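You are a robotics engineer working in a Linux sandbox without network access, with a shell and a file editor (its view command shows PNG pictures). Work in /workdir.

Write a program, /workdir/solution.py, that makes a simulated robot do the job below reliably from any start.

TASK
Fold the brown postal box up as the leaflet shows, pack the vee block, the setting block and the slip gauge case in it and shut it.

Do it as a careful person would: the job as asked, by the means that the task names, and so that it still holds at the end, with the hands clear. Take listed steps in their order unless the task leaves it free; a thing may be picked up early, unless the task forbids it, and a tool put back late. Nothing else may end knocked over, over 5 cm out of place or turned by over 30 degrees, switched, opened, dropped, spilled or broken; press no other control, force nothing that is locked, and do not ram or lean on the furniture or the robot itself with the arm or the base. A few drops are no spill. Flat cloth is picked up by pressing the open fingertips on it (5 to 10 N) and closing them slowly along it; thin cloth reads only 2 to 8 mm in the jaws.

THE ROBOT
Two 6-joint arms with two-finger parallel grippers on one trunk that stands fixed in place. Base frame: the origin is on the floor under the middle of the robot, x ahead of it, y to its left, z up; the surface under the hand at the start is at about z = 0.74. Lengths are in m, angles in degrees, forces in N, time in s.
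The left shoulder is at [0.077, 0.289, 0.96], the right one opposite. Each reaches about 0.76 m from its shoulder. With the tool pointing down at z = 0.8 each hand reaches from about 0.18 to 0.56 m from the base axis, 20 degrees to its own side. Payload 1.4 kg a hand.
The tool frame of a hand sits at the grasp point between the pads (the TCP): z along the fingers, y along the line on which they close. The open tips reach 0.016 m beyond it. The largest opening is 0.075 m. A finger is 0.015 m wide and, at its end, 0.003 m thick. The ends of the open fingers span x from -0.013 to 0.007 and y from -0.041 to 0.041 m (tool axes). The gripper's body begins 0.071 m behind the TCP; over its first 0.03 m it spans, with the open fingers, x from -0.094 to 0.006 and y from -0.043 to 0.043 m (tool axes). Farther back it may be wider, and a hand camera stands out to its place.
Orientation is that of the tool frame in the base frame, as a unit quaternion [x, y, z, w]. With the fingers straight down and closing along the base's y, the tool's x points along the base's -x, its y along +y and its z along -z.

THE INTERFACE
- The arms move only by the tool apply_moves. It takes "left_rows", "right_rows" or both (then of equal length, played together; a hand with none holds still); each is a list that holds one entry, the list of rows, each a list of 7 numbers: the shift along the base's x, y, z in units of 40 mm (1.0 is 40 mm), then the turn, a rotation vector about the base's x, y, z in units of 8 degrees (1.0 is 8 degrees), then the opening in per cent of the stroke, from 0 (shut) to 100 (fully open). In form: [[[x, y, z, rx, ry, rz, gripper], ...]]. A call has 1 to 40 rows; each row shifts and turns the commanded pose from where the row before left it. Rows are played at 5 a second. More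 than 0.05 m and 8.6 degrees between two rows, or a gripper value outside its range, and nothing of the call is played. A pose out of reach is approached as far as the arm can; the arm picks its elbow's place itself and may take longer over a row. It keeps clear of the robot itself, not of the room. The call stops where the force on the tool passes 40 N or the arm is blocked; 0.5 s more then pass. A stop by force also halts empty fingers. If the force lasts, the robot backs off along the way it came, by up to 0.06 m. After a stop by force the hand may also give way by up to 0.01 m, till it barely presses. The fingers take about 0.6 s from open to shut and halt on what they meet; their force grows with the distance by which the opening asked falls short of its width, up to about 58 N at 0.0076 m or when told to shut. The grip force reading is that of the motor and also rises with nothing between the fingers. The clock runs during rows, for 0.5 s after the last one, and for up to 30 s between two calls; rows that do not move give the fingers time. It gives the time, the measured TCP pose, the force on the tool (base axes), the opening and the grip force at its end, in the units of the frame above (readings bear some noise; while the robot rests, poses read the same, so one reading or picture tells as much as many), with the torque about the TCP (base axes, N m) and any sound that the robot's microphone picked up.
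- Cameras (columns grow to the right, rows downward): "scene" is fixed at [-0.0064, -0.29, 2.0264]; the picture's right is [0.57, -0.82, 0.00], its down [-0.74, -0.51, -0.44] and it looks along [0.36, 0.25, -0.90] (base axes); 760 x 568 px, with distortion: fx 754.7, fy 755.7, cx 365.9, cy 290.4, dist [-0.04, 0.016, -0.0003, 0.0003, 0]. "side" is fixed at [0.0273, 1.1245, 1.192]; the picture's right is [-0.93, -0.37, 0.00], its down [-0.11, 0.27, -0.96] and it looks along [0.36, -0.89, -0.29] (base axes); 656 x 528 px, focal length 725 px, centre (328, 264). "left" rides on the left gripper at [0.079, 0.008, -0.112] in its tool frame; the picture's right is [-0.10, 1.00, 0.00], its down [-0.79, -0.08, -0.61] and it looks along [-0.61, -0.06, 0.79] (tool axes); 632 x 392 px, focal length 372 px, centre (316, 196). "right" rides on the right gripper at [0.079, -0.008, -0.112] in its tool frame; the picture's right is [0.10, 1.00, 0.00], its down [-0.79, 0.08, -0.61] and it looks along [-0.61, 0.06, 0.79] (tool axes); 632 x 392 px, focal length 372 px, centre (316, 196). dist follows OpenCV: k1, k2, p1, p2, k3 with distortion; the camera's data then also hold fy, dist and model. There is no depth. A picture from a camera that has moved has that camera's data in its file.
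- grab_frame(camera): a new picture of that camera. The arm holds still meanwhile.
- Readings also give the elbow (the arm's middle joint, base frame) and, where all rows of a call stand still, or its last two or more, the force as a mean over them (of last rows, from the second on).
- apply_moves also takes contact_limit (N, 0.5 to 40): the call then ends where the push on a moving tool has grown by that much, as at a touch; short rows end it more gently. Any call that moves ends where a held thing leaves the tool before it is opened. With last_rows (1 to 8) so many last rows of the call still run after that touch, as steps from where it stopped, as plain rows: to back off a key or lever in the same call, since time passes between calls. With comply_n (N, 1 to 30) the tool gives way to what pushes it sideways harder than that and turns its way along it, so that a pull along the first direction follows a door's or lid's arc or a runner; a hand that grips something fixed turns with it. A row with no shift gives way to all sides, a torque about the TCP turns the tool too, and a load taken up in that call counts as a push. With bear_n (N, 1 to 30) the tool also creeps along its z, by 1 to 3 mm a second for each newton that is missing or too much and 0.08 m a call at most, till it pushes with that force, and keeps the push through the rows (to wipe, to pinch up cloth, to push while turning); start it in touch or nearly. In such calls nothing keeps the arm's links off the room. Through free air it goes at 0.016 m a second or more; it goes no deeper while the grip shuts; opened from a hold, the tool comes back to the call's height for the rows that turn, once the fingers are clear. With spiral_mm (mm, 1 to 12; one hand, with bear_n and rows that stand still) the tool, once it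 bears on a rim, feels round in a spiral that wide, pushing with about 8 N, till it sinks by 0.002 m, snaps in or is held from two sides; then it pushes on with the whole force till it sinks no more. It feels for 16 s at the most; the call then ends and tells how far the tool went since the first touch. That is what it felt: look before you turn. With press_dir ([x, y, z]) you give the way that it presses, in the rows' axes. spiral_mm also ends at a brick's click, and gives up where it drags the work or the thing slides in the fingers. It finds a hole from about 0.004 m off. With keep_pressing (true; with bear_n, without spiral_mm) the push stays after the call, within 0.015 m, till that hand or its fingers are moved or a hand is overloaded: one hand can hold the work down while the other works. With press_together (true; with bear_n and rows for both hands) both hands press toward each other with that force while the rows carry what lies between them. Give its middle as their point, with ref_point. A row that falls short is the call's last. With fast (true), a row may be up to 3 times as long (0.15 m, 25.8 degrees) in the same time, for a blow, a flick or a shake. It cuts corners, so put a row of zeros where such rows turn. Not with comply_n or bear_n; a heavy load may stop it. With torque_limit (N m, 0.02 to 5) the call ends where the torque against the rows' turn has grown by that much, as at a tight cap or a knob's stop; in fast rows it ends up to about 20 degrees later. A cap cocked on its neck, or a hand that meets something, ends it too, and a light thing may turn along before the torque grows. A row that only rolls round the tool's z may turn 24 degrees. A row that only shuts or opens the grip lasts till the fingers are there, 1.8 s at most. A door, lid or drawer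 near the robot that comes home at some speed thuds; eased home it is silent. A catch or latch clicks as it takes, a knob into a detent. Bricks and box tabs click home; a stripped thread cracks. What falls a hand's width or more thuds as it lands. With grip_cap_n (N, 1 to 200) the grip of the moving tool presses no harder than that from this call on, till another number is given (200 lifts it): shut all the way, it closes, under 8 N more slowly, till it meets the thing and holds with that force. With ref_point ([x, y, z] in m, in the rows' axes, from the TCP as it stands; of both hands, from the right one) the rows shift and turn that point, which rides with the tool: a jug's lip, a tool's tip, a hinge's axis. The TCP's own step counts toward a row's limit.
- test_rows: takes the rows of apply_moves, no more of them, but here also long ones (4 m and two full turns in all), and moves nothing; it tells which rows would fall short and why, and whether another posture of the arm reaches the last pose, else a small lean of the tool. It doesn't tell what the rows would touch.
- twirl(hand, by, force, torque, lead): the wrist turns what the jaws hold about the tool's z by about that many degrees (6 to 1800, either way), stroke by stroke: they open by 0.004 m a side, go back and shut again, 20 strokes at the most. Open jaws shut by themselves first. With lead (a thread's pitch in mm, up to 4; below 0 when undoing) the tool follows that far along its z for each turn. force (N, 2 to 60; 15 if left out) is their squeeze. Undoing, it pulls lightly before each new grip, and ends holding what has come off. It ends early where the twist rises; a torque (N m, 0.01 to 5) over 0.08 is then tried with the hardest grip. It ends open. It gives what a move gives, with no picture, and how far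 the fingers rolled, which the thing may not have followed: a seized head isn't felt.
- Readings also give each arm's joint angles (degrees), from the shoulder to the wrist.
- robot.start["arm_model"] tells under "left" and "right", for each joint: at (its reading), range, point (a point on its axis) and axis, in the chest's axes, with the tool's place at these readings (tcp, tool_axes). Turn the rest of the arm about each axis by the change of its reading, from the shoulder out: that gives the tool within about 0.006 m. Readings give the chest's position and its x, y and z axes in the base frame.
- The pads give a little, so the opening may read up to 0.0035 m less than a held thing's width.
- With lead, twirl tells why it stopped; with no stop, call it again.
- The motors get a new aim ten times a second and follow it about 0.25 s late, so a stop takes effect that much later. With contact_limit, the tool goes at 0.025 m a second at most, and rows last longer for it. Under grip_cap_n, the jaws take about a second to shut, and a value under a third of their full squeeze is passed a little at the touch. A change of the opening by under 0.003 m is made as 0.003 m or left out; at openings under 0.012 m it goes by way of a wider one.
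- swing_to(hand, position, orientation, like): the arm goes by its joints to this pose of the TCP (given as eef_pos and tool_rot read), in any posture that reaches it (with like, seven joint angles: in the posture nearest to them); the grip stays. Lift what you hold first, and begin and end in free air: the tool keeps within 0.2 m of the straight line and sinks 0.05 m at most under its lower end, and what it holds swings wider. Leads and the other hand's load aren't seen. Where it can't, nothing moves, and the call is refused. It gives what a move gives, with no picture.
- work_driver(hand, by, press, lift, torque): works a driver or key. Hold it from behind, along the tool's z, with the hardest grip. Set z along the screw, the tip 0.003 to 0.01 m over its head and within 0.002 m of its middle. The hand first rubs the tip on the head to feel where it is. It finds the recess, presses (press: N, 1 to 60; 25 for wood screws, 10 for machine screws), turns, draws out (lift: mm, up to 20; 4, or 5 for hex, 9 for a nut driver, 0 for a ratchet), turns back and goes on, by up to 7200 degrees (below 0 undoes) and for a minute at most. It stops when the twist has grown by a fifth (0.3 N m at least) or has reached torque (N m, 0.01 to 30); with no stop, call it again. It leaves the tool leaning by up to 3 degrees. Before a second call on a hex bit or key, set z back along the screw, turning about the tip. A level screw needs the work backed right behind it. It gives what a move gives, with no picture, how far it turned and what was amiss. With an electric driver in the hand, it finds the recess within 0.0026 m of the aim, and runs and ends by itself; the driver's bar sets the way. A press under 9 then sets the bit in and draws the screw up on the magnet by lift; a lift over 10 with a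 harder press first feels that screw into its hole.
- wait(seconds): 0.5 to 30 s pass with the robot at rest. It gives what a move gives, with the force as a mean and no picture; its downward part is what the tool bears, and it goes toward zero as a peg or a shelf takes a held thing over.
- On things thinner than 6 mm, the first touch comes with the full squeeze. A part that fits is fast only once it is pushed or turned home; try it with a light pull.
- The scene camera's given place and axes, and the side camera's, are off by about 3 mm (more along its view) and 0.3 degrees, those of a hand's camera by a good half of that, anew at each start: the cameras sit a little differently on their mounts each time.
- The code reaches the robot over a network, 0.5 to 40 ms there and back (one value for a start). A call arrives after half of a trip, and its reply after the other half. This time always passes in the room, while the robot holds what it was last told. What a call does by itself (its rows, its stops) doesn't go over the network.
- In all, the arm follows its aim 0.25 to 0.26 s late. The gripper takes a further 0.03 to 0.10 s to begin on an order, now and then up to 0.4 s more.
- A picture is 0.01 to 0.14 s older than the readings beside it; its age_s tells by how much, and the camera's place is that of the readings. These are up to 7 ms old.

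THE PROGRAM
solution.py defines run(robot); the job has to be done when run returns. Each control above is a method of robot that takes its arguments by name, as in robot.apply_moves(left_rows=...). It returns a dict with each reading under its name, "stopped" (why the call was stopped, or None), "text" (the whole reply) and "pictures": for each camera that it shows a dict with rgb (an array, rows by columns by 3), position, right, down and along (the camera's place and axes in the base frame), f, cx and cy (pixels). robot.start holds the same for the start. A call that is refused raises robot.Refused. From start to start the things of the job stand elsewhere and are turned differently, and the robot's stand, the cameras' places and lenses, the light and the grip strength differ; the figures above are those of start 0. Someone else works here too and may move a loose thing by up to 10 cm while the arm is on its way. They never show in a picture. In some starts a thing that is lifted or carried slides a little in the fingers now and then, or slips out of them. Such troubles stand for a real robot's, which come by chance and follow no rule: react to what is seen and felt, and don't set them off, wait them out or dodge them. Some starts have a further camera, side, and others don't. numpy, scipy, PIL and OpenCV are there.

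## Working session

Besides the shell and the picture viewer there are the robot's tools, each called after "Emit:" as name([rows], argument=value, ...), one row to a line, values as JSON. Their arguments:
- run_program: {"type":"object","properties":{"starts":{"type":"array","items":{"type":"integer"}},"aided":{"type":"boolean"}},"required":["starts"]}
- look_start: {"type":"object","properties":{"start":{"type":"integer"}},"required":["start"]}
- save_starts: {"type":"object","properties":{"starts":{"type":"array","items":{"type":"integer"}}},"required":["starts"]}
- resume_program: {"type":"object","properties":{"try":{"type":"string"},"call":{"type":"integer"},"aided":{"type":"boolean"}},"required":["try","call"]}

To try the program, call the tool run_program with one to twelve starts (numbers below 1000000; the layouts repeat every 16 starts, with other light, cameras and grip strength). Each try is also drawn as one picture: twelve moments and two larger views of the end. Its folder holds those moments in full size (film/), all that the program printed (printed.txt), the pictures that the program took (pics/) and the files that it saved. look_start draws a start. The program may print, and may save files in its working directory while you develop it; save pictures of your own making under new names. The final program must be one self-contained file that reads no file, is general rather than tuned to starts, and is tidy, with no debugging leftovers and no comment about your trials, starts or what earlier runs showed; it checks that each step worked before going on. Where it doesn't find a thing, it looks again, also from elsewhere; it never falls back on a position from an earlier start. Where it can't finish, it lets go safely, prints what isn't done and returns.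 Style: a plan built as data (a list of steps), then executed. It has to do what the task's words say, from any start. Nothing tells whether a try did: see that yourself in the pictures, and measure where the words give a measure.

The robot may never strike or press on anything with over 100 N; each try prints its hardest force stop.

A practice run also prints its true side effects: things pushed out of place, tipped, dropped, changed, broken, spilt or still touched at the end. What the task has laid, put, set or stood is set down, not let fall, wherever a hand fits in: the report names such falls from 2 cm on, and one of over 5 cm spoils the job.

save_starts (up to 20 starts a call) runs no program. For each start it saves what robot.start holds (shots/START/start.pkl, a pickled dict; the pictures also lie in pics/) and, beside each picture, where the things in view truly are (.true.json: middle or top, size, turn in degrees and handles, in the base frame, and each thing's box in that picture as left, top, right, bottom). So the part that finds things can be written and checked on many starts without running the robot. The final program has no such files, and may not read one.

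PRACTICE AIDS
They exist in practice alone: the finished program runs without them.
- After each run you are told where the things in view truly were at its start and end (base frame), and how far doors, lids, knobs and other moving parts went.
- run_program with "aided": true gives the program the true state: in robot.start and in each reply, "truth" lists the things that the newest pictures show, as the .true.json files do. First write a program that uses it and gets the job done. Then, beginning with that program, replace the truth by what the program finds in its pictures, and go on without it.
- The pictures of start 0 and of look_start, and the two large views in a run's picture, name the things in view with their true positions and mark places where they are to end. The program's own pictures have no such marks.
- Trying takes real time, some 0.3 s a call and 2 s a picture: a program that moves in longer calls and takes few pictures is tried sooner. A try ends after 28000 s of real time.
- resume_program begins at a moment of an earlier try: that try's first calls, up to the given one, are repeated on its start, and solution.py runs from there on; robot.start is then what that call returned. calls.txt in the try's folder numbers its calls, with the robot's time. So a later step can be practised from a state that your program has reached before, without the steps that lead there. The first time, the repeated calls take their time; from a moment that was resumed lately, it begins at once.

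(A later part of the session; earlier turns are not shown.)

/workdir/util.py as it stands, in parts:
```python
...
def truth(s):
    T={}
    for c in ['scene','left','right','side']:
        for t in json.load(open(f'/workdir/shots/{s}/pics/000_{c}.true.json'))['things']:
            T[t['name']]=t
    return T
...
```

```bash
cd /workdir && cat dev/core.py dev/model.py dev/vision.py
```

```text
import numpy as np, cv2
from scipy.spatial.transform import Rotation
from scipy.ndimage import map_coordinates

HANDS = ('left', 'right')
TABLE_Z = 0.74
CARD = 0.003
TIP = 0.016
STROKE = 0.075
UP = np.array([0.0, 0.0, 1.0])
DOWN = np.diag([-1.0, 1.0, -1.0])
rad, deg = np.radians, np.degrees


def spin(vector):
    return Rotation.from_rotvec(np.array(vector, float)).as_matrix()


def unspin(R):
    return Rotation.from_matrix(R).as_rotvec()


def about(axis, degrees):
    return spin(np.array(axis, float) * rad(degrees))


def Rx(d): return about((1, 0, 0), d)
def Ry(d): return about((0, 1, 0), d)
def Rz(d): return about((0, 0, 1), d)


def unit(v):
    v = np.asarray(v, float)
    return v / np.maximum(np.linalg.norm(v, axis=-1, keepdims=True), 1e-12)


def wrap(a):
    return (a + np.pi) % (2 * np.pi) - np.pi


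def orthonormal(R):
    u, _, vt = np.linalg.svd(R)
    return u @ vt


def cross_matrix(a):
    return np.array([[0, -a[2], a[1]], [a[2], 0, -a[0]], [-a[1], a[0], 0]])


class Chain:
    """Kinematics of one arm."""

    def __init__(self, model, chest):
        self.used = [i for i, r in enumerate(model['range']) if r[1] > r[0]]
        self.q0 = rad(np.array(model['at'])[self.used])
        self.limits = rad(np.array(model['range'])[self.used])
        self.points = np.array(model['point'])[self.used] + chest
        self.axes = unit(np.array(model['axis'])[self.used])
        self.p0 = np.array(model['tcp']) + chest
        self.R0 = orthonormal(np.array(model['tool_axes']).T)
        self.K = np.array([cross_matrix(a) for a in self.axes])
        self.KK = self.K @ self.K
        a, b = self.axes[4], self.axes[5]
        s = np.linalg.lstsq(np.c_[a, -b], self.points[5] - self.points[4], rcond=None)[0]
        wrist = self.points[5] + s[1] * b
        self.wrist = self.R0.T @ (wrist - self.p0)
        self.foot = self.points[0] * [1, 1, 0]
        side = unit(self.axes[1] * [1, 1, 0])
        out = np.cross(side, UP)
        flat = lambda p: complex((p - self.foot) @ out, p[2])
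        self.shoulder = flat(self.points[1])
        self.links = np.diff([flat(p) for p in (*self.points[1:4], wrist)])
        self.azimuth0 = np.arctan2(out[1], out[0])
        self.bend0 = np.arcsin(self.R0[:, 2] @ side)
        along = unit(self.R0[:, 2] - side * (self.R0[:, 2] @ side))
        self.pitch0 = np.arctan2(along[2], along @ out)
        hinge = np.cross(along, side)
        self.roll0 = np.arctan2(hinge @ self.R0[:, 1], hinge @ self.R0[:, 0])
        self.signs = np.sign([self.axes[0, 2], -1, -self.axes[2] @ side, -self.axes[3] @ side,
                              self.axes[4] @ hinge, -self.axes[5] @ self.R0[:, 2]])

    def forward(self, q):
        """Tool place and axes, and each joint's point and axis, for rows of joint angles."""
        q = np.asarray(q, float)
        R = np.broadcast_to(np.eye(3), q.shape[:-1] + (3, 3))
        t = np.zeros(q.shape[:-1] + (3,))
        points, axes = [], []
        for i in range(6):
            points.append(R @ self.points[i] + t)
            axes.append(R @ self.axes[i])
            d = (q[..., i] - self.q0[i])[..., None, None]
            R = R @ (np.eye(3) + np.sin(d) * self.K[i] + (1 - np.cos(d)) * self.KK[i])
            t = points[-1] - R @ self.points[i]
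        return R @ self.p0 + t, R @ self.R0, np.stack(points, -2), np.stack(axes, -2)

    def inverse(self, p, R):
        """Elbow-up joint angles for rows of poses, and how far each lies beyond the arm's length."""
        wrist = p + R @ self.wrist
        azimuth = np.arctan2(wrist[..., 1] - self.foot[1], wrist[..., 0] - self.foot[0])
        out = np.stack([np.cos(azimuth), np.sin(azimuth), 0 * azimuth], -1)
        side = np.cross(UP, out)
        z = R[..., :, 2]
        lean = np.clip((z * side).sum(-1), -1, 1)
        along = unit(z - side * lean[..., None])
        pitch = wrap(np.arctan2(along[..., 2], (along * out).sum(-1)) - self.pitch0)
        hinge = np.cross(along, side)
        roll = np.arctan2((hinge * R[..., :, 1]).sum(-1), (hinge * R[..., :, 0]).sum(-1))
        span = (((wrist - self.foot) * out).sum(-1) + 1j * wrist[..., 2]
                - self.links[2] * np.exp(1j * pitch) - self.shoulder)
        a, b = np.abs(self.links[:2])
        d = np.clip(np.abs(span), abs(a - b) + 1e-4, a + b - 1e-6)
        upper = np.angle(span) + np.arccos((a * a + d * d - b * b) / (2 * a * d))
        fore = np.angle(span) - np.arccos((b * b + d * d - a * a) / (2 * b * d))
        upper, fore = wrap(upper - np.angle(self.links[0])), wrap(fore - np.angle(self.links[1]))
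        change = np.stack([azimuth - self.azimuth0, upper, fore - upper, pitch - fore,
                           np.arcsin(lean) - self.bend0, roll - self.roll0], -1)
        middle = self.limits.mean(1)
        return middle + wrap(self.q0 + self.signs * change - middle), np.abs(span) - d
from core import *


def mirrored(half):
    return half + [(-u, v) for u, v in half[::-1]]


def flipped(points):
    return [(-u, v) for u, v in points[::-1]]


# The blank in mm, as it lies flat: u runs across it, v towards the lid. name: (parent, crease, outline)
PANELS = {
    'base': (None, None, mirrored([(81.5, -71.5), (81.5, 71.5)])),
    'front': ('base', ((81.5, -71.5), (-81.5, -71.5)), mirrored([(81.5, -109.7), (81.5, -71.5)])),
    'top': ('front', ((79, -109.7), (-79, -109.7)), mirrored([(79, -116.4), (79, -109.7)])),
    'inner': ('top', ((79, -116.4), (-79, -116.4)),
              mirrored([(28, -152), (30, -155), (60, -155), (62, -152), (77, -152), (79, -116.4)])),
    'back': ('base', ((-81.5, 71.5), (81.5, 71.5)), mirrored([(81.5, 71.5), (81.5, 109.5)])),
    'lid': ('back', ((-77, 109.5), (77, 109.5)), mirrored([(77, 109.5), (77, 114), (77, 238), (77, 242.8)])),
    'flap': ('lid', ((-72, 242.8), (72, 242.8)), mirrored([(72, 242.8), (61, 273)])),
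}
for _name, _parent, _crease, _outline in (
        ('side', 'base', [(81.5, 68.1), (81.5, -68.1)], [(81.5, -68.1), (119.7, -68.1), (119.7, 68.1), (81.5, 68.1)]),
        ('front ear', 'side+', [(118, -68.1), (84.5, -68.1)],
         [(84.5, -68.1), (84.5, -117), (108, -117), (118, -97), (118, -68.1)]),
        ('back ear', 'side+', [(84.5, 68.1), (118, 68.1)],
         [(84.5, 68.1), (118, 68.1), (118, 96), (109, 115.3), (84.5, 115.3)]),
        ('wing', 'lid', [(77, 238), (77, 114)],
         [(77, 114), (85, 119), (95, 129), (102, 139), (107, 150), (107, 226), (77, 238)])):
    PANELS[_name + '+'] = (_parent, _crease, _outline)
    PANELS[_name + '-'] = (_parent.replace('+', '-'), flipped(_crease), flipped(_outline))
SLOTS = [[(27, -62.8), (63, -62.8), (63, -66.8), (27, -66.8)], [(-63, -62.8), (-27, -62.8), (-27, -66.8), (-63, -66.8)]]
CREASES = [name for name in PANELS if name != 'base']
NAMES = list(PANELS)


def on_blank(points):
    points = np.array(points, float) / 1000
    return np.concatenate([points, np.full(points.shape[:-1] + (1,), CARD / 2)], -1)


def fold(angles):
    """Each panel's turn and shift from the flat blank, in the box's frame."""
    placed = {'base': (np.eye(3), np.zeros(3))}
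    for name in CREASES:
        parent, crease, _ = PANELS[name]
        a, b = on_blank(crease)
        turn = about(unit(b - a), angles.get(name, 0.0))
        R, t = placed[parent]
        placed[name] = (R @ turn, R @ (a - turn @ a) + t)
    return placed


def carries(crease, name):
    while name is not None and name != crease:
        name = PANELS[name][0]
    return name is not None


def edge_samples(step=0.004):
    """Points along all edges: place, direction, panel, and the crease they lie on (0 for a cut edge)."""
    rows = []
    for i, name in enumerate(NAMES):
        loops = [PANELS[name][2]] + (SLOTS if name == 'base' else [])
        for loop in map(on_blank, loops):
            for a, b in zip(loop, np.roll(loop, -1, 0)):
                length = np.linalg.norm(b - a)
                if length < 0.0038:
                    continue
                n = max(1, round(length / step))
                for p in a + (b - a) * ((np.arange(n) + 0.5) / n)[:, None]:
                    on = 0
                    for k, other in enumerate(NAMES[1:], 1):
                        if name in (other, PANELS[other][0]):
                            c, d = on_blank(PANELS[other][1])
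                            s = np.clip((p - c) @ (d - c) / ((d - c) @ (d - c)), 0, 1)
                            if np.linalg.norm(c + s * (d - c) - p) < 0.0006:
                                on = k
                    if on in (0, i):
                        rows.append((p, (b - a) / length, i, on))
    return [np.array(column) for column in zip(*rows)]


EDGE_POINT, EDGE_WAY, EDGE_PANEL, EDGE_CREASE = edge_samples()
CARRIES = np.array([[carries(crease, name) for crease in CREASES] for name in NAMES])
HULLS = [cv2.convexHull(on_blank(PANELS[name][2])[:, :2].astype(np.float32))[:, 0].astype(float) for name in NAMES]


def inside(hull, points):
    """How far points lie inside a convex outline (below zero outside)."""
    ways = unit(np.roll(hull, -1, 0) - hull)
    d = points[..., None, :] - hull
    return (ways[:, 0] * d[..., 1] - ways[:, 1] * d[..., 0]).min(-1)


def first_panel(placed, eye, rays):
    """For rays from the eye (box frame): how many ray lengths away the first panel is, and which it is."""
    nearest, which = np.full(len(rays), np.inf), np.full(len(rays), -1)
    for i, name in enumerate(NAMES):
        R, t = placed[name]
        origin, d = R.T @ (eye - t), rays @ R
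        with np.errstate(divide='ignore', invalid='ignore'):
            s = (CARD / 2 + np.sign(origin[2] - CARD / 2) * CARD / 2 - origin[2]) / d[:, 2]
            hit = (s > 0) & (s < nearest) & (inside(HULLS[i], origin[:2] + s[:, None] * d[:, :2]) > 0)
        nearest[hit], which[hit] = s[hit], i
    return nearest, which
from model import *


class View:
    """One picture with its lens, its colours measured against the table's green, and where it was taken from."""

    def __init__(self, name, picture, q=None, opening=None, cast=None):
        self.name, self.q, self.opening = name, q, opening
        self.rgb = picture['rgb']
        self.R = orthonormal(np.array([picture['right'], picture['down'], picture['along']]).T)
        self.t = np.array(picture['position'], float)
        self.given = (self.R, self.t)
        self.f = np.array([picture['f'], picture.get('fy', picture['f'])])
        self.c = np.array([picture['cx'], picture['cy']])
        self.dist = np.array(picture['dist'], float) if picture.get('dist') is not None else np.zeros(5)
        self.size = np.array(self.rgb.shape[1::-1])
        sharp = cv2.GaussianBlur(self.rgb.astype(np.float32), (0, 0), 0.7) + 4
        soft = cv2.GaussianBlur(self.rgb.astype(np.float32), (0, 0), 1.1) + 4
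        self.red = np.log(sharp[..., 0])
        self.light = np.log(sharp.mean(-1))
        warm, yellow = np.log(soft[..., 0] / soft[..., 1]), np.log(soft[..., 1] / soft[..., 2])
        self.cast = self.table_colour(warm, yellow, soft[..., 1] > 35, cast)
        self.warm, self.yellow = warm - self.cast[0], yellow - self.cast[1]
        self.card = (np.clip((self.warm - 0.22) / 0.08, 0, 1) * np.clip((0.52 - self.warm) / 0.06, 0, 1)
                     * np.clip((self.yellow + 0.02) / 0.06, 0, 1))
        self.table = np.clip((0.13 - self.warm) / 0.06, 0, 1) * np.clip((self.yellow + 0.14) / 0.05, 0, 1)

    @staticmethod
    def table_colour(warm, yellow, lit, earlier):
        green = lit & (yellow - 1.6 * warm > 0.3) & (warm < 0.02)
        if earlier is not None and green.sum() < 3000:
            return earlier
        if green.sum() < 200:
            return np.array([-0.15, 0.2])
        return np.array([np.median(warm[green]), np.median(yellow[green])])

    def project(self, points):
        d = (np.asarray(points) - self.t) @ self.R
        depth = np.maximum(d[..., 2], 1e-3)
        x, y = d[..., 0] / depth, d[..., 1] / depth
        k1, k2, p1, p2, k3 = self.dist
        r2 = np.minimum(x * x + y * y, 1.5)
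        k = 1 + r2 * (k1 + r2 * (k2 + r2 * k3))
        return np.stack([x * k + 2 * p1 * x * y + p2 * (r2 + 2 * x * x),
                         y * k + p1 * (r2 + 2 * y * y) + 2 * p2 * x * y], -1) * self.f + self.c

    def rays(self, pixels):
        lens = np.array([[self.f[0], 0, self.c[0]], [0, self.f[1], self.c[1]], [0, 0, 1]])
        xy = cv2.undistortPoints(np.array(pixels, float).reshape(-1, 1, 2), lens, self.dist)[:, 0]
        return np.c_[xy, np.ones(len(xy))] @ self.R.T

    def holds(self, pixels, margin=2):
        return ((pixels >= margin) & (pixels <= self.size - 1 - margin)).all(-1)

    @staticmethod
    def sample(image, pixels):
        return map_coordinates(image, [pixels[..., 1], pixels[..., 0]], order=1, mode='nearest')


def gravity_torques(points, axes, p, R):
    centres = np.stack([(points[..., 1, :] + points[..., 2, :]) / 2, (points[..., 2, :] + points[..., 3, :]) / 2,
                        (points[..., 3, :] + points[..., 4, :]) / 2, points[..., 5, :], p + R @ [-0.04, 0, -0.09]], -2)
    weights = np.array([15, 10, 4.5, 4, 6.0])
    return np.stack([(np.cross(centres[..., max(j - 1, 0):, :] - points[..., j, None, :], -UP)
                      * weights[max(j - 1, 0):, None] * axes[..., j, None, :]).sum((-1, -2)) for j in range(6)], -1)


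class World:
    """What is known of the arms' errors, the cameras' errors and the box, with its uncertainty."""

    def __init__(self, chains):
        self.chains = chains
        spreads = {'box': [1.0, 1.0, 3.0], 'creases': rad([0.3] * len(CREASES)), 'play': np.ones(12)}
        for name in ('scene', 'side'):
            spreads[name] = [0.004, 0.004, 0.008, *rad([0.35] * 3)]
        for hand in HANDS:
            spreads[hand] = [0.0015, 0.0015, 0.0015, *rad([0.2] * 3)]
            spreads[hand + ' joints'] = [*rad([1.0, 0.8, 1.2, 1.8, 1.8, 2.5]), *rad([0.01, 0.03, 0.06, 0.4, 0.4, 0.4])]
        ends = np.cumsum([len(s) for s in spreads.values()])
        self.at = {name: slice(end - len(s), end) for (name, s), end in zip(spreads.items(), ends)}
        self.x = np.zeros(ends[-1])
        self.P = np.diag(np.concatenate(list(spreads.values())) ** 2)

    def reset(self, index, value, spread):
        self.x[index] = value
        self.P[index, :] = 0
        self.P[:, index] = 0
        self.P[index, index] = np.diag(np.square(spread)) if isinstance(index, slice) else spread ** 2

    def loosen(self, shift, turn):
        i = self.at['box']
        self.P[i, i] += np.diag([shift, shift, rad(turn)]) ** 2

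    def expect(self, **creases):
        for name, (angle, spread) in creases.items():
            self.reset(self.at['creases'].start + CREASES.index(name), rad(angle), rad(spread))

    def angles(self):
        return dict(zip(CREASES, deg(self.x[self.at['creases']])))

    def box(self, x=None):
        u, v, yaw = (self.x if x is None else x)[self.at['box']]
        return Rz(deg(yaw)), np.array([u, v, TABLE_Z])

    def joint_error(self, hand, q, x=None):
        e = (self.x if x is None else x)[self.at[hand + ' joints']]
        p, R, points, axes = self.chains[hand].forward(q)
        return e[:6] + e[6:] * gravity_torques(points, axes, p, R)

    def tool(self, hand, q):
        return self.chains[hand].forward(q + self.joint_error(hand, q))[:2]

    def aim(self, view):
        """Put the view's camera where it truly is; return how its shift and turn against the box follow the state."""
        R, t = view.given
        J = np.zeros((6, len(self.x)))
        mount, play = self.x[self.at[view.name]], self.x[self.at['play']]
        first = self.at['play'].start
        if view.name in HANDS:
            chain = self.chains[view.name]
            p0, R0, points, axes = chain.forward(view.q)
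            torques = gravity_torques(points, axes, p0, R0)
            p1, R1, points, axes = chain.forward(view.q + self.joint_error(view.name, view.q) + play[6:])
            R, t = R1 @ R0.T @ R, p1 + R1 @ R0.T @ (t - p0)
            by_joint = np.vstack([np.cross(axes, t - points).T, axes.T])
            J[:, self.at[view.name + ' joints']] = np.c_[by_joint, by_joint * torques]
            J[:, first + 6:first + 12] = by_joint
        both = np.kron(np.eye(2), R)
        J[:, self.at[view.name]] = both
        J[:, first:first + 6] = both
        view.R, view.t = R @ spin(mount[3:] + play[3:6]), t + R @ (mount[:3] + play[:3])
        i = self.at['box'].start
        J[0, i] = J[1, i + 1] = J[5, i + 2] = -1
        J[:3, i + 2] = -np.cross(UP, view.t - self.box()[1])
        return J

    def edges(self, view):
        """The box's edges that the view should show."""
        Rb, tb = self.box()
        angles = self.angles()
        placed = fold(angles)
        R = np.array([placed[n][0] for n in NAMES])[EDGE_PANEL]
        t = np.array([placed[n][1] for n in NAMES])[EDGE_PANEL]
        p = np.einsum('nij,nj->ni', R, EDGE_POINT) + t
        way = np.einsum('nij,nj->ni', R, EDGE_WAY)
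        face = R[:, :, 2]
        out = np.cross(way, face)
        eye = Rb.T @ (view.t - tb)
        across = unit(np.cross(way, p - eye))
        across *= np.sign((across * out).sum(1))[:, None]
        p = p + face * np.sign((face * across).sum(1))[:, None] * CARD / 2
        bent = np.array([1e3] + [abs(angles[n]) for n in CREASES])[EDGE_CREASE] > 30
        reach = np.linalg.norm(p - eye, axis=1)
        pixel = (reach / view.f[0])[:, None]
        front, _ = first_panel(placed, eye, p - eye - across * pixel)
        _, behind = first_panel(placed, eye, p - eye + across * pixel * 3)
        points = p @ Rb.T + tb
        pixels = view.project(points)
        keep = bent & ((1 - front) * reach < 0.006) & view.holds(pixels, 3) & ((points - view.t) @ view.R[:, 2] > 0.03)
        keep &= np.abs((unit(p - eye) * way).sum(1)) < 0.95
        tangent = unit(view.project(points + 0.001 * way @ Rb.T) - pixels)
        normal = np.c_[tangent[:, 1], -tangent[:, 0]]
        normal *= np.sign(((view.project(points + 0.001 * across @ Rb.T) - pixels) * normal).sum(1))[:, None]
        hinges = []
        for name in CREASES:
            R, t = placed[name]
            hinges.append((on_blank(PANELS[name][1]) @ R.T + t) @ Rb.T + tb)
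        hinges = np.array(hinges)
        swing = np.cross(unit(hinges[:, 1] - hinges[:, 0]), points[keep, None] - hinges[:, 0])
        swing *= CARRIES[EDGE_PANEL[keep]][..., None]
        return points[keep], pixels[keep], normal[keep], swing, behind[keep] < 0, np.flatnonzero(keep)

    def slopes(self, view, points, normal, swing=None):
        """How points move along picture normals with the state."""
        J = self.aim(view)
        pixels = view.project(points)
        by_point = np.stack([((view.project(points + 1e-4 * e) - pixels) * normal).sum(1) / 1e-4 for e in np.eye(3)], 1)
        H = -np.c_[by_point, np.cross(points - view.t, by_point)] @ J
        if swing is not None:
            H[:, self.at['creases']] = np.einsum('nki,ni->nk', swing, by_point)
        return H

    def fit(self, view):
        """Pull the model's edges onto the picture's and learn from it. Returns how many edges agreed, of how many."""
        self.reset(self.at['play'], 0, [0.0004] * 3 + [0.001] * 3 + list(rad([0.1, 0.04, 0.04, 0.15, 0.2, 0.45])))
        x0, prior = self.x.copy(), np.linalg.inv(self.P)
        P, agreed, seen = self.P, 0, 0
        for shrink in (1, 1, 0.8, 0.6, 0.45, 0.3, 0.2, 0.12, 0.06, 0, 0, 0):
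            self.aim(view)
            points, pixels, normal, swing, free, index = self.edges(view)
            if free.sum() < 8:
                break
            H = self.slopes(view, points, normal, swing)
            reach = np.clip(2.5 * shrink * np.sqrt(np.einsum('ni,ij,nj->n', H, self.P, H)), 3, 60)
            offset, found = outline_offsets(view, pixels, normal, reach)
            found &= free
            seen = free.sum()
            H, offset, reach = H[found], offset[found], reach[found]
            step = np.zeros(len(x0))
            for _ in range(4):
                miss = offset - H @ step
                weight = 1 / (1 + (miss / (0.4 * reach)) ** 2) ** 2 / (0.35 * reach) ** 2
                information = prior + H.T @ (H * weight[:, None])
                step = np.linalg.solve(information, H.T @ (weight * offset) + prior @ (x0 - self.x))
            self.x += step
            P, agreed = np.linalg.inv(information), (np.abs(offset - H @ step) < 1.2).sum()
        self.P = (P + P.T) / 2
        self.aim(view)
        return agreed, seen


def outline_offsets(view, pixels, normal, reach):
    """Along each normal, where card gives way to table."""
    far = int(np.ceil(reach.max())) + 4
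    s = np.arange(-far, far + 0.1, 0.5)
    line = pixels[:, None] + s[:, None] * normal[:, None]
    card, table, red = (view.sample(image, line) for image in (view.card, view.table, view.red))
    s, middle = s[8:-8], slice(8, -8)
    shifted = lambda a, k: a[:, 8 + k:a.shape[1] - 8 + k]
    score = (np.maximum(shifted(card, -5), shifted(card, -8)) * np.maximum(shifted(table, 4), shifted(table, 8))
             * (shifted(np.exp(red), -2) - shifted(np.exp(red), 2)) / shifted(np.exp(red), -4))
    score = score * (np.abs(s) <= reach[:, None]) * view.holds(line[:, middle]) * (1 - 0.4 * (s / reach[:, None]) ** 2)
    k = np.clip(score.argmax(1), 1, len(s) - 2)
    a, b, c = (score[np.arange(len(k)), k + d] for d in (-1, 0, 1))
    return s[k] + 0.5 * np.clip(0.5 * (a - c) / np.minimum(a - 2 * b + c, -1e-6), -1, 1), b > 0.08
```

```bash
cd /workdir && cat dev/motion.py dev/xp.py dev/mock.py util.py dev/mont.py
```

```text
from vision import *

LAG = rad([0.35, 1.1, 0.8, 0.7, 0.75, 0.65])


class Arm:
    def __init__(self, name, start):
        self.name = name
        self.chain = Chain(start['arm_model'][name], np.array(start['chest position']))
        self.lag = np.zeros(6)
        self.read(start)
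        self.goal = self.q
        self.command = self.chain.forward(self.q)[:2]
        self.grip = self.opening

    def read(self, reply):
        coarse = rad(np.array(reply[self.name + '_joint angles'])[self.chain.used])
        p, R, points, axes = self.chain.forward(coarse)
        J = np.cross(axes, p - points).T
        miss = np.array(reply[self.name + '_eef_pos']) - p
        self.q = coarse + J.T @ np.linalg.solve(J @ J.T + 0.01 * np.eye(3), miss)
        self.opening = reply[self.name + '_gripper_width']
        self.force = np.array(reply[self.name + '_ft_force'])


class Body:
    """Moves the arms to true poses, allowing for the errors of their readings and the friction of their joints."""

    def __init__(self, robot):
        self.robot = robot
        self.arms = {hand: Arm(hand, robot.start) for hand in HANDS}
        self.world = World({hand: arm.chain for hand, arm in self.arms.items()})
        self.casts = {}
        self.reply = robot.start

    def take(self, reply):
        self.reply = reply
        for arm in self.arms.values():
            arm.read(reply)

    def pose(self, hand):
        return self.world.tool(hand, self.arms[hand].q)

    def goal(self, hand):
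        return self.world.tool(hand, self.arms[hand].goal)

    def solve(self, hand, p, R):
        q, over = self.arms[hand].chain.inverse(p, R)
        q = q - self.world.joint_error(hand, q)
        limits = self.arms[hand].chain.limits
        return q, np.where(over > 1e-5, -1 - over, deg(np.minimum(q - limits[:, 0], limits[:, 1] - q).min(-1)))

    def swing(self, hand, p, R):
        arm = self.arms[hand]
        q, _ = self.solve(hand, np.array(p, float), R)
        p, R = arm.chain.forward(q)[:2]
        like = np.zeros(7)
        like[arm.chain.used] = deg(q)
        self.take(self.robot.swing_to(hand=hand, position=p.tolist(), like=like.tolist(),
                                      orientation=Rotation.from_matrix(R).as_quat().tolist()))
        arm.goal, arm.command, arm.lag = q, (p, R), np.zeros(6)

    def play(self, joints, grips, **options):
        """Play rows of wanted joint angles and openings."""
        count = max(len(q) for q in joints.values())
        for first in range(0, count, 40):
            rows = {}
            for hand in joints:
                arm, rows[hand] = self.arms[hand], []
                for i in range(first, min(first + 40, count)):
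                    i = min(i, len(joints[hand]) - 1)
                    q = joints[hand][i]
                    arm.lag = np.clip(arm.lag + (q - arm.goal) / rad(0.2), -1, 1)
                    limits = arm.chain.limits
                    p, R = arm.chain.forward(np.clip(q + arm.lag * self.lag(hand, q), limits[:, 0] + 0.02,
                                                     limits[:, 1] - 0.02))[:2]
                    shift, turn = p - arm.command[0], deg(unspin(R @ arm.command[1].T))
                    shift *= min(1, 0.049 / (np.linalg.norm(shift) + 1e-12))
                    turn *= min(1, 8.5 / (np.linalg.norm(turn) + 1e-12))
                    arm.goal, arm.grip = q, grips[hand][i]
                    arm.command = (arm.command[0] + shift, spin(rad(turn)) @ arm.command[1])
                    rows[hand].append([*(shift / 0.04).tolist(), *(turn / 8).tolist(),
                                       float(np.clip(arm.grip / STROKE * 100, 0, 100))])
            self.take(self.robot.apply_moves(**{hand + '_rows': [r] for hand, r in rows.items()}, **options))
            if self.reply['stopped']:
                print('STOP', self.reply['stopped'])
                for hand in joints:
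                    arm = self.arms[hand]
                    arm.goal, arm.command, arm.lag = arm.q, arm.chain.forward(arm.q)[:2], np.zeros(6)
                return False
        return True

    def lag(self, hand, q):
        p, R, points, axes = self.arms[hand].chain.forward(q)
        load = abs(gravity_torques(points, axes, p, R)[1])
        return LAG * [1, 0.55 + load / 14, 1, 1, 1, 1]

    def move(self, speed=0.012, turn=4.0, rest=0, options=None, **paths):
        """Follow lists of (place, axes, opening) together; None keeps a value."""
        places, axes, grips = ({hand: [] for hand in paths} for _ in range(3))
        last = {hand: (*self.goal(hand), self.arms[hand].grip) for hand in paths}
        for k in range(max(len(path) for path in paths.values())):
            legs = {}
            for hand, path in paths.items():
                new = [old if v is None else v for v, old in zip(path[min(k, len(path) - 1)], last[hand])]
                legs[hand] = (last[hand], np.array(new[0]) - last[hand][0], unspin(new[1] @ last[hand][1].T),
                              new[2] - last[hand][2])
                last[hand] = (np.array(new[0], float), new[1], new[2])
            n = max(1, *(int(np.ceil(max(np.linalg.norm(d) / speed, deg(np.linalg.norm(r)) / turn) - 1e-6))
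                         for _, d, r, _ in legs.values()))
            for hand, ((p, R, g), d, r, dg) in legs.items():
                for s in (np.arange(n) + 1) / n:
                    places[hand].append(p + s * d)
                    axes[hand].append(spin(s * r) @ R)
                    grips[hand].append(g + s * dg)
        joints = {}
        for hand in paths:
            q, margin = self.solve(hand, np.array(places[hand]), np.array(axes[hand]))
            if margin.min() < 0:
                raise RuntimeError(f'{hand} hand out of reach {margin.round(1)} {deg(q[margin.argmin()])}')
            joints[hand] = list(q) + [q[-1]] * rest
            grips[hand] += grips[hand][-1:] * rest
        return self.play(joints, grips, **(options or {}))

    def settle(self, *hands, within=0.0012, tries=3):
        for _ in range(tries):
            off = [hand for hand in hands if np.linalg.norm(self.pose(hand)[0] - self.goal(hand)[0]) > within]
            if not off:
                break
            for hand in off:
                arm = self.arms[hand]
                miss = arm.goal - arm.q
                grow = np.where(miss * arm.lag > 0, np.abs(miss) / self.lag(hand, arm.q), 0)
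                arm.lag = np.where(np.abs(miss) > rad(0.12), np.sign(miss) * (1 + grow), 0)
            self.play({hand: [self.arms[hand].goal] * 2 for hand in off}, {hand: [self.arms[hand].grip] * 2 for hand in off})

    def view(self, camera):
        picture = self.robot.grab_frame(camera=camera)
        self.truth = picture.get('truth')
        arm = self.arms.get(camera)
        view = View(camera, picture['pictures'][camera], arm and arm.q, arm and arm.opening, self.casts.get(camera))
        self.casts[camera] = view.cast
        return view


def hand_axes(fingers, camera_side):
    z = unit(fingers)
    x = unit(np.array(camera_side, float) - z * (z @ camera_side))
    return np.c_[x, np.cross(z, x), z]
"""helpers for aided experiments"""
from motion import *
import pickle
np.set_printoptions(precision=1,suppress=True,linewidth=200)
TN={'left side':'side-','right side':'side+','left back ear':'back ear-','right back ear':'back ear+','left front ear':'front ear-','right front ear':'front ear+','back wall':'back','front wall':'front','lid':'lid','lid flap':'flap','wall top':'top','inner wall':'inner','left lid wing':'wing-','right lid wing':'wing+'}
SH={'side-':'s-','side+':'s+','back ear-':'be-','back ear+':'be+','front ear-':'fe-','front ear+':'fe+','back':'bk','front':'fr','lid':'lid','flap':'fl','top':'tp','inner':'in','wing-':'w-','wing+':'w+'}
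def tangles(T): return {TN[t['name'][17:]]:t['now'] for t in T if t['name'][17:] in TN}
def tbox(T):
    b=[t for t in T if t['name']=='brown postal box']
    return b[0] if b else None
def overlay(W,v):
    W.aim(v); pts,px,n,sw,free,idx=W.edges(v); im=v.rgb[...,::-1].copy()
    for (x,y),f in zip(px,free): cv2.circle(im,(int(round(x)),int(round(y))),1,(255,0,0) if f else (0,0,255),-1)
    return im
class X(Body):
    n=0
    def boot(s):
        b=tbox(s.robot.start['truth']); W=s.world
        W.reset(W.at['box'],[*b['centre'][:2],rad(b['yaw'])],[.001,.001,rad(.5)])
    def look(s,c,fit=True,tag=''):
        v=s.view(c); s.n+=1
        pickle.dump(dict(name=c,pic=dict(rgb=v.rgb,position=v.given[1],right=v.given[0][:,0],down=v.given[0][:,1],along=v.given[0][:,2],f=v.f[0],fy=v.f[1],cx=v.c[0],cy=v.c[1],dist=v.dist),q=v.q,opening=v.opening,truth=s.truth,x=s.world.x.copy(),P=s.world.P.copy(),qs={h:(a.q,a.opening) for h,a in s.arms.items()}),open(f'v{s.n:02d}.pk','wb'))
        if fit: print('fit',c,*map(int,s.world.fit(v)))
        cv2.imwrite(f'o{s.n:02d}{c}{tag}.png',overlay(s.world,v) if fit else v.rgb[...,::-1])
        return v
    def B(s,tip,fingers,cam,g=None,y=0.,x=0.):
        """pose in box frame (mm) of the fingertip point at tool (x,y,TIP)"""
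        Rb,tb=s.world.box(); R=Rb@hand_axes(np.array(fingers,float),np.array(cam,float))
        return (Rb@np.array(tip)/1000+tb-R@[x/1000,y/1000,TIP],R,None if g is None else g/1000)
    def tip(s,h,y=0.):
        Rb,tb=s.world.box(); p,R=s.pose(h); return Rb.T@(p+R@[0,y/1000,TIP]-tb)*1000
    def st(s,tag,*hs,y=0.):
        T=s.reply.get('truth') or []; b=tbox(T); Rb,tb=s.world.box()
        bb='' if b is None else 'box %s %.0f t%s'%((Rb.T@(np.array(b['centre'])-tb)*1000).round(0),b['yaw']-deg(s.world.x[2]),b['tilt'])
        print(tag,*[f"{h[0]} {s.tip(h,y)} F{(Rb.T@s.arms[h].force).round(0)} g{s.arms[h].opening*1000:.0f}" for h in hs],bb,' '.join(f'{SH[k]}={a:.0f}' for k,a in tangles(T).items() if abs(a)>.6))
    def sync(s):
        """take box pose and angles from truth"""
        T=s.reply['truth']; b=tbox(T); W=s.world
        if b: W.reset(W.at['box'],[*b['centre'][:2],rad(b['yaw'])],[.001,.001,rad(.5)])
        W.expect(**{k:(a,.5) for k,a in tangles(T).items()})
    def calibrate(s,hands=HANDS):
        c=s.world.box()[1]
        for h in hands:
            o=HANDS[1-HANDS.index(h)]; sg=1 if o=='left' else -1
            s.swing(o,[.28,.38*sg,.98],DOWN)
            foot=s.arms[h].chain.foot; az=deg(np.arctan2(*(c-foot)[1::-1]))
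            for da,tl in ((0,10),(55,15),(-55,15)):
                for tl in range(tl,50,5):
                    R=Rz(az)@Ry(-tl)@Rz(da)@DOWN
                    p=c-R@np.array([-.35,0,.93])*.3-R@[.079,0,-.112]
                    if s.solve(h,p,R)[1]>12: break
                s.swing(h,p,R) if da==0 else s.move(speed=.03,turn=7,rest=2,**{h:[(p,R,STROKE)]})
                s.look(h)
            print(h,'offsets',deg(s.world.x[s.world.at[h+' joints']]))
def lean(way,a):
    """finger direction: down, tipped by a degrees toward way (u,v)"""
    w=unit(np.array([*way,0.])); return w*np.sin(rad(a))-UP*np.cos(rad(a))
def pry(b,h,hinge,n,L,cam,name,ths,cap=8,press=12,gap=5,log=True):
    """one-handed edge lift; hinge (u,v) mm, n outward unit, cam = camera side (u,v)"""
    n=np.array([*n,0.]); hinge=np.array([*hinge,0.]); cam=np.array([*cam,0.])
    sy=-np.sign(hand_axes(-UP,cam)[:,1]@n)
    P=lambda s,z,roll,g,gc=None:b.B(hinge+n*s+UP*z,lean(n[:2],roll),cam,g if gc is None else gc,y=sy*g/2)
    def st(t):
        g=b.arms[h].opening*500; B=b.tip(h,-sy*g)-hinge; A=b.tip(h,sy*g)-hinge
        print(t,'B %.1f %.1f A %.1f %.1f'%(B@n,B[2],A@n,A[2]),'ff',b.reply[h+'_finger_force'],'Fz',b.arms[h].force[2],'T %.2f'%((b.world.box()[0].T@b.reply[h+'_wrist_torque'])@np.cross(n,UP)),end=' '); b.st('')
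    s0=L+gap-75
    b.move(speed=.025,turn=7,**{h:[P(s0,70,-2.5,75)]}); b.move(rest=1,**{h:[P(s0,14,-2.5,75)]}); b.settle(h)
    b.move(speed=.004,rest=1,**{h:[P(s0,-press,-2.5,75)]})
    b.move(rest=4,options=dict(grip_cap_n=cap),**{h:[P(s0,-press,-2.5,75,0)]}); st('close')
    sA=(b.tip(h,sy*b.arms[h].opening*500)-hinge)@n; d=b.arms[h].opening*1000-L
    for th in ths:
        e=np.array([d+L*np.cos(rad(th)),L*np.sin(rad(th))-3]); roll=deg(np.arctan2(e[1],e[0])); g=np.linalg.norm(e)
        b.move(turn=2,**{h:[P(sA,-press,roll,g,0)]}); st(f'th {th} roll {roll:.0f} g {g:.0f}/{b.arms[h].opening*1000:.0f}')
        if b.arms[h].opening*1000<g-15: break
    b.move(rest=3,**{h:[(None,None,STROKE)]})
    b.move(**{h:[(b.goal(h)[0]+[0,0,.08],None,None)]}); b.st('released')
"""kinematic dry run: python3 dev/mock.py START"""
import sys,os; sys.path[:0]=['/workdir','/workdir/dev']
from util import start,truth
from core import *
import vision,motion,runpy
motion.LAG=motion.LAG*1e-3
vision.World.fit=lambda s,v,*a,**k:(200,200)
class Mock:
    class Refused(Exception): pass
    def __init__(s,n):
        s.start=start(n); s.T=list(truth(n).values()); s.start['truth']=s.T; s.state=dict(s.start); s.t=0;s.calls=0
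        s.ch={h:Chain(s.start['arm_model'][h],np.array([0,0,.96])) for h in HANDS}
        s.pose={h:s.ch[h].forward(s.ch[h].q0)[:2] for h in HANDS}
    def rep(s):
        s.calls+=1
        for h in HANDS:
            q,_=s.ch[h].inverse(*s.pose[h]); j=np.zeros(7); j[s.ch[h].used]=deg(q)
            s.state[h+'_joint angles']=list(j); s.state[h+'_eef_pos']=list(s.pose[h][0])
        s.state['t']=s.t
        return dict(s.state)
    def apply_moves(s,left_rows=None,right_rows=None,**k):
        s.cap=k.get('grip_cap_n',getattr(s,'cap',None))
        for h,rows in (('left',left_rows),('right',right_rows)):
            for r in (rows[0] if rows else []):
                p,R=s.pose[h]; s.pose[h]=(p+np.array(r[:3])*.04,spin(rad(np.array(r[3:6])*8))@R); s.state[h+'_gripper_width']=r[6]*.00075 if r[6]>0 or not s.cap else .06
        s.t+=.5+.2*len((left_rows or right_rows)[0])
        return s.rep()
    def swing_to(s,hand,position,orientation,like=None):
        s.pose[hand]=(np.array(position),Rotation.from_quat(orientation).as_matrix()); s.t+=3; return s.rep()
    def wait(s,seconds): s.t+=seconds; return s.rep()
    def grab_frame(s,camera): return dict(pictures=s.start['pictures'],truth=s.T)
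if __name__=='__main__':
    os.makedirs('/tmp/mock',exist_ok=True); os.chdir('/tmp/mock'); m=Mock(int(sys.argv[1]))
    import io,contextlib
    buf=io.StringIO()
    try:
        with contextlib.redirect_stdout(buf): runpy.run_path('/workdir/solution.py')['run'](m)
        print('mock ok',m.t,m.calls)
    except Exception:
        import traceback; print('\n'.join(buf.getvalue().split('\n')[-3:])); print(traceback.format_exc()[-900:])
import json, pickle, numpy as np, cv2
def project(cam,P):
    P=np.asarray(P,float); d=P-np.asarray(cam['position'])
    x=d@np.asarray(cam['right']); y=d@np.asarray(cam['down']); z=d@np.asarray(cam['along'])
    x=x/z; y=y/z
    if 'dist' in cam and cam['dist'] is not None:
        k1,k2,p1,p2,k3=cam['dist']; r2=x*x+y*y; k=1+k1*r2+k2*r2*r2+k3*r2**3
        x,y=x*k+2*p1*x*y+p2*(r2+2*x*x), y*k+p1*(r2+2*y*y)+2*p2*x*y
    return np.stack([cam['f']*x+cam['cx'],cam.get('fy',cam['f'])*y+cam['cy']],-1)
def truth(s):
    T={}
    for c in ['scene','left','right','side']:
        for t in json.load(open(f'/workdir/shots/{s}/pics/000_{c}.true.json'))['things']:
            T[t['name']]=t
    return T
def start(s): return pickle.load(open(f'/workdir/shots/{s}/start.pkl','rb'))
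def rect(cam,c,yaw,ur,vr,res,z):
    a=np.radians(yaw); u=np.arange(ur[0],ur[1],res); v=np.arange(vr[1],vr[0],-res)
    U,V=np.meshgrid(u,v)
    P=np.stack([c[0]+U*np.cos(a)-V*np.sin(a),c[1]+U*np.sin(a)+V*np.cos(a),U*0+z],-1)
    p=project(cam,P).astype(np.float32)
    return cv2.remap(cam['rgb'],p[...,0],p[...,1],cv2.INTER_CUBIC)
import sys,cv2,pickle,numpy as np,glob
def load(f):
    if f.endswith('.pkl'): return pickle.load(open(f,'rb'))[0]['rgb'][...,::-1].copy()
    return cv2.imread(f)
def mont(fs,cols=3,w=None,gamma=1.0,out='/workdir/v/a.png'):
    ims=[]
    for f in fs:
        im=load(f) if isinstance(f,str) else f
        if gamma!=1: im=(255*(im/255.)**gamma).astype(np.uint8)
        ww=w or im.shape[1]; im=cv2.resize(im,(ww,int(im.shape[0]*ww/im.shape[1])),interpolation=cv2.INTER_AREA if ww<im.shape[1] else cv2.INTER_CUBIC)
        if isinstance(f,str): cv2.putText(im,f.split('/')[-1][:-4],(4,14),0,.5,(0,255,255),1)
        ims.append(im)
    h=max(i.shape[0] for i in ims);ww=max(i.shape[1] for i in ims)
    rows=-(-len(ims)//cols); o=np.zeros((rows*h,cols*ww,3),np.uint8)
    for k,i in enumerate(ims): o[k//cols*h:k//cols*h+i.shape[0],k%cols*ww:k%cols*ww+i.shape[1]]=i
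    cv2.imwrite(out,o)
if __name__=='__main__':
    mont(sys.argv[4:],int(sys.argv[1]),int(sys.argv[2]),float(sys.argv[3]))
```

View /workdir/start0/pics/000_scene.png

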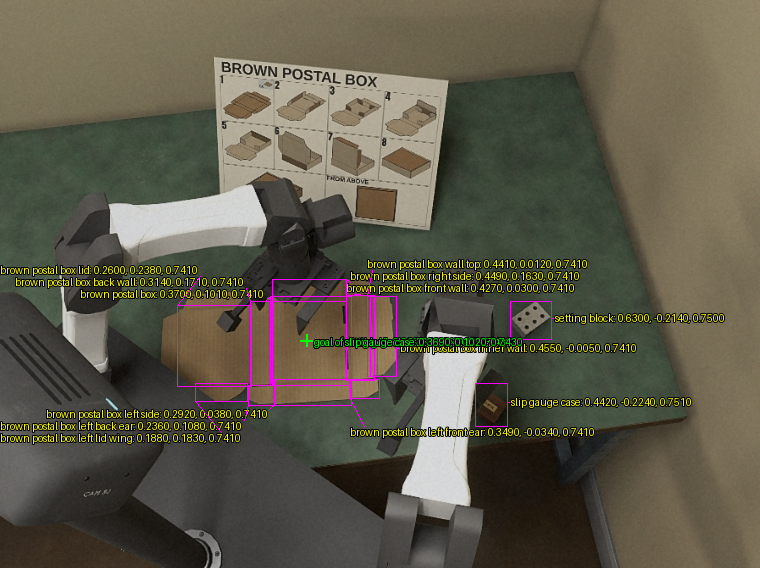

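```bash
cd /workdir && ls shots/12 shots/12/pics pics runs/011_start12 && python3 -c "
from util import *
T=truth(12)
for k,v in T.items(): print(v)
"; nproc; free -g; python3 -c "import mujoco" 
```

```text
pics:

runs/011_start12:
calls.txt
film.png
o01left.png
o02left.png
o03left.png
o04scene.png
o05scene.png
o06left.png
o07side.png
printed.txt
solution.py
v01.pk
v02.pk
v03.pk
v04.pk
v05.pk
v06.pk
v07.pk

shots/12:
pics
start.pkl

shots/12/pics:
000_left.json
000_left.png
000_left.true.json
000_right.json
000_right.png
000_right.true.json
000_scene.json
000_scene.png
000_scene.true.json
000_side.json
000_side.png
000_side.true.json
{'name': 'brown postal box', 'centre': [0.358, 0.067, 0.741], 'size': [0.163, 0.143, 0.003], 'yaw': -76.0, 'tilt': 0, 'foot_top_z': [0.74, 0.743], 'box': [282, 337, 438, 437]}
{'name': 'vee block', 'centre': [0.475, -0.219, 0.752], 'size': [0.04, 0.045, 0.025], 'yaw': 118.0, 'tilt': 0, 'foot_top_z': [0.74, 0.765], 'box': [362, 247, 394, 273]}
{'name': 'brown postal box inside', 'top': [0.36, 0.067, 0.743], 'size': [0.136, 0.106], 'yaw': -76.0}
{'name': 'setting block', 'centre': [0.633, -0.103, 0.75], 'size': [0.06, 0.04, 0.02], 'yaw': 36.0, 'tilt': 0, 'foot_top_z': [0.74, 0.76], 'box': [223, 257, 267, 283]}
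{'name': 'slip gauge case', 'centre': [0.507, -0.126, 0.751], 'size': [0.072, 0.044, 0.022], 'yaw': 161.0, 'tilt': 0, 'foot_top_z': [0.74, 0.762], 'box': [300, 261, 358, 300]}
{'name': 'brown postal box left front ear', 'centre': [0.245, 0.141, 0.741], 'handles': [[0.23, 0.129, 0.741]], 'moves': 'turns', 'axis': [-0.25, 0.97, 0.0], 'pivot': [0.267, 0.148, 0.741], 'now': 0.0, 'shut_open': [90.0, 0.0], 'box': [413, 436, 468, 464]}
{'name': 'brown postal box right front ear', 'centre': [0.295, -0.053, 0.741], 'handles': [[0.277, -0.054, 0.741]], 'moves': 'turns', 'axis': [-0.25, 0.97, 0.0], 'pivot': [0.318, -0.048, 0.741], 'now': 0.0, 'shut_open': [90.0, 0.0], 'box': [436, 336, 478, 356]}
{'name': 'brown postal box front wall', 'centre': [0.27, 0.044, 0.741], 'moves': 'turns', 'axis': [-0.25, 0.97, 0.0], 'pivot': [0.289, 0.049, 0.741], 'now': -0.0, 'shut_open': [90.0, 0.0], 'box': [421, 351, 472, 443]}
{'name': 'brown postal box wall top', 'centre': [0.249, 0.039, 0.741], 'moves': 'turns', 'axis': [-0.25, 0.97, 0.0], 'pivot': [0.252, 0.039, 0.741], 'now': -0.0, 'shut_open': [90.0, 0.0], 'box': [461, 356, 476, 442]}
{'name': 'brown postal box inner wall', 'centre': [0.227, 0.033, 0.741], 'handles': [[0.217, 0.03, 0.741]], 'moves': 'turns', 'axis': [-0.25, 0.97, 0.0], 'pivot': [0.246, 0.038, 0.741], 'now': 0.0, 'shut_open': [90.0, 0.0], 'box': [467, 357, 510, 445]}
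{'name': 'brown postal box left side', 'centre': [0.333, 0.164, 0.741], 'moves': 'turns', 'axis': [0.97, 0.25, 0.0], 'pivot': [0.338, 0.146, 0.741], 'now': 0.0, 'shut_open': [90.0, 0.0], 'box': [274, 415, 419, 461]}
{'name': 'brown postal box right side', 'centre': [0.383, -0.031, 0.741], 'moves': 'turns', 'axis': [-0.97, -0.25, 0.0], 'pivot': [0.379, -0.012, 0.741], 'now': 0.0, 'shut_open': [90.0, 0.0], 'box': [324, 323, 439, 351]}
{'name': 'brown postal box left back ear', 'centre': [0.421, 0.186, 0.741], 'handles': [[0.438, 0.183, 0.741]], 'moves': 'turns', 'axis': [0.25, -0.97, 0.0], 'pivot': [0.399, 0.182, 0.741], 'now': 0.0, 'shut_open': [90.0, 0.0], 'box': [235, 410, 284, 438]}
{'name': 'brown postal box back wall', 'centre': [0.446, 0.089, 0.741], 'moves': 'turns', 'axis': [0.25, -0.97, 0.0], 'pivot': [0.428, 0.085, 0.741], 'now': -0.0, 'shut_open': [90.0, 0.0], 'box': [247, 333, 321, 416]}
{'name': 'brown postal box right back ear', 'centre': [0.471, -0.008, 0.741], 'handles': [[0.485, 0.0, 0.741]], 'moves': 'turns', 'axis': [0.25, -0.97, 0.0], 'pivot': [0.45, -0.014, 0.741], 'now': 0.0, 'shut_open': [90.0, 0.0], 'box': [289, 321, 330, 337]}
{'name': 'brown postal box left lid wing', 'centre': [0.509, 0.2, 0.741], 'handles': [[0.515, 0.209, 0.741]], 'moves': 'turns', 'axis': [0.97, 0.25, 0.0], 'pivot': [0.51, 0.185, 0.741], 'now': 0.0, 'shut_open': [90.0, 0.0], 'box': [135, 391, 243, 420]}
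2
               total        used        free      shared  buff/cache   available
Mem:               3           0           3           0           0           3
Swap:              0           0           0
```

```bash
cd /workdir && python3 dev/mont.py 2 700 0.7 runs/011_start12/o01left.png runs/011_start12/o06left.png runs/011_start12/o07side.png runs/011_start12/o05scene.png; ls runs/*
```

```text
runs/002_start7:
calls.txt
film.png
printed.txt
solution.py

runs/003_start7:
calls.txt
film.png
g0.pkl
g1.pkl
g2.pkl
g3.pkl
g4.pkl
g5.pkl
g6.pkl
g7.pkl
g8.pkl
l0.pkl
l1.pkl
l2.pkl
l3.pkl
l4.pkl
l5.pkl
l6.pkl
l7.pkl
l8.pkl
printed.txt
solution.py

runs/004_start13:
calls.txt
film.png
fits.pk
left00.pkl
left01.pkl
left02.pkl
left03.pkl
left04.pkl
left05.pkl
left06.pkl
left07.pkl
left08.pkl
left09.pkl
left10.pkl
left11.pkl
left12.pkl
left13.pkl
left14.pkl
left15.pkl
left16.pkl
left17.pkl
left18.pkl
left19.pkl
left20.pkl
left21.pkl
left22.pkl
left23.pkl
printed.txt
right00.pkl
right01.pkl
right02.pkl
right03.pkl
right04.pkl
right05.pkl
right06.pkl
right07.pkl
right08.pkl
right09.pkl
right10.pkl
right11.pkl
right12.pkl
right13.pkl
right14.pkl
right15.pkl
right16.pkl
right17.pkl
right18.pkl
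right19.pkl
right20.pkl
right21.pkl
right22.pkl
right23.pkl
sceneleft06.pkl
sceneleft12.pkl
sceneleft18.pkl
sceneleft24.pkl
sceneright06.pkl
sceneright12.pkl
sceneright18.pkl
sceneright24.pkl
solution.py

runs/004_start14:
calls.txt
film.png
fits.pk
left00.pkl
left01.pkl
left02.pkl
left03.pkl
left04.pkl
left05.pkl
left06.pkl
left07.pkl
left08.pkl
left09.pkl
left10.pkl
left11.pkl
left12.pkl
left13.pkl
left14.pkl
left15.pkl
left16.pkl
left17.pkl
left18.pkl
left19.pkl
left20.pkl
left21.pkl
left22.pkl
left23.pkl
printed.txt
right00.pkl
right01.pkl
right02.pkl
right03.pkl
right04.pkl
right05.pkl
right06.pkl
right07.pkl
right08.pkl
right09.pkl
right10.pkl
right11.pkl
right12.pkl
right13.pkl
right14.pkl
right15.pkl
right16.pkl
right17.pkl
right18.pkl
right19.pkl
right20.pkl
right21.pkl
right22.pkl
right23.pkl
sceneleft06.pkl
sceneleft12.pkl
sceneleft18.pkl
sceneleft24.pkl
sceneright06.pkl
sceneright12.pkl
sceneright18.pkl
sceneright24.pkl
solution.py

runs/005_start11:
calls.txt
film.png
log.pk
printed.txt
solution.py

runs/006_start7:
calls.txt
film.png
o01right.png
o02right.png
o03right.png
o04left.png
o05left.png
o06left.png
o07scene.png
printed.txt
solution.py
v01.pk
v02.pk
v03.pk
v04.pk
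v05.pk
v06.pk
v07.pk

runs/007_start12:
calls.txt
film.png
o01right.png
o02right.png
o03right.png
o04left.png
o05left.png
o06left.png
o07scene.png
o08left.png
o09scene.png
o10left.png
o11side.png
o12left.png
o13side.png
printed.txt
solution.py
v01.pk
v02.pk
v03.pk
v04.pk
v05.pk
v06.pk
v07.pk
v08.pk
v09.pk
v10.pk
v11.pk
v12.pk
v13.pk

runs/008_start12:
calls.txt
film.png
o01left.png
o02left.png
o03left.png
o04left.png
o05left.png
o06left.png
o07left.png
o08side.png
o09left.png
printed.txt
solution.py
v01.pk
v02.pk
v03.pk
v04.pk
v05.pk
v06.pk
v07.pk
v08.pk
v09.pk

runs/009_start12:
calls.txt
film.png
o01left.png
o02left.png
o03left.png
o04left.png
o05side.png
o06left.png
printed.txt
solution.py
v01.pk
v02.pk
v03.pk
v04.pk
v05.pk
v06.pk

runs/010_start12:
calls.txt
film.png
o01right.png
o02right.png
o03right.png
o04left.png
o05left.png
o06left.png
o07left.png
o08left.png
o09side.png
printed.txt
solution.py
v01.pk
v02.pk
v03.pk
v04.pk
v05.pk
v06.pk
v07.pk
v08.pk
v09.pk

runs/011_start12:
calls.txt
film.png
o01left.png
o02left.png
o03left.png
o04scene.png
o05scene.png
o06left.png
o07side.png
printed.txt
solution.py
v01.pk
v02.pk
v03.pk
v04.pk
v05.pk
v06.pk
v07.pk
```

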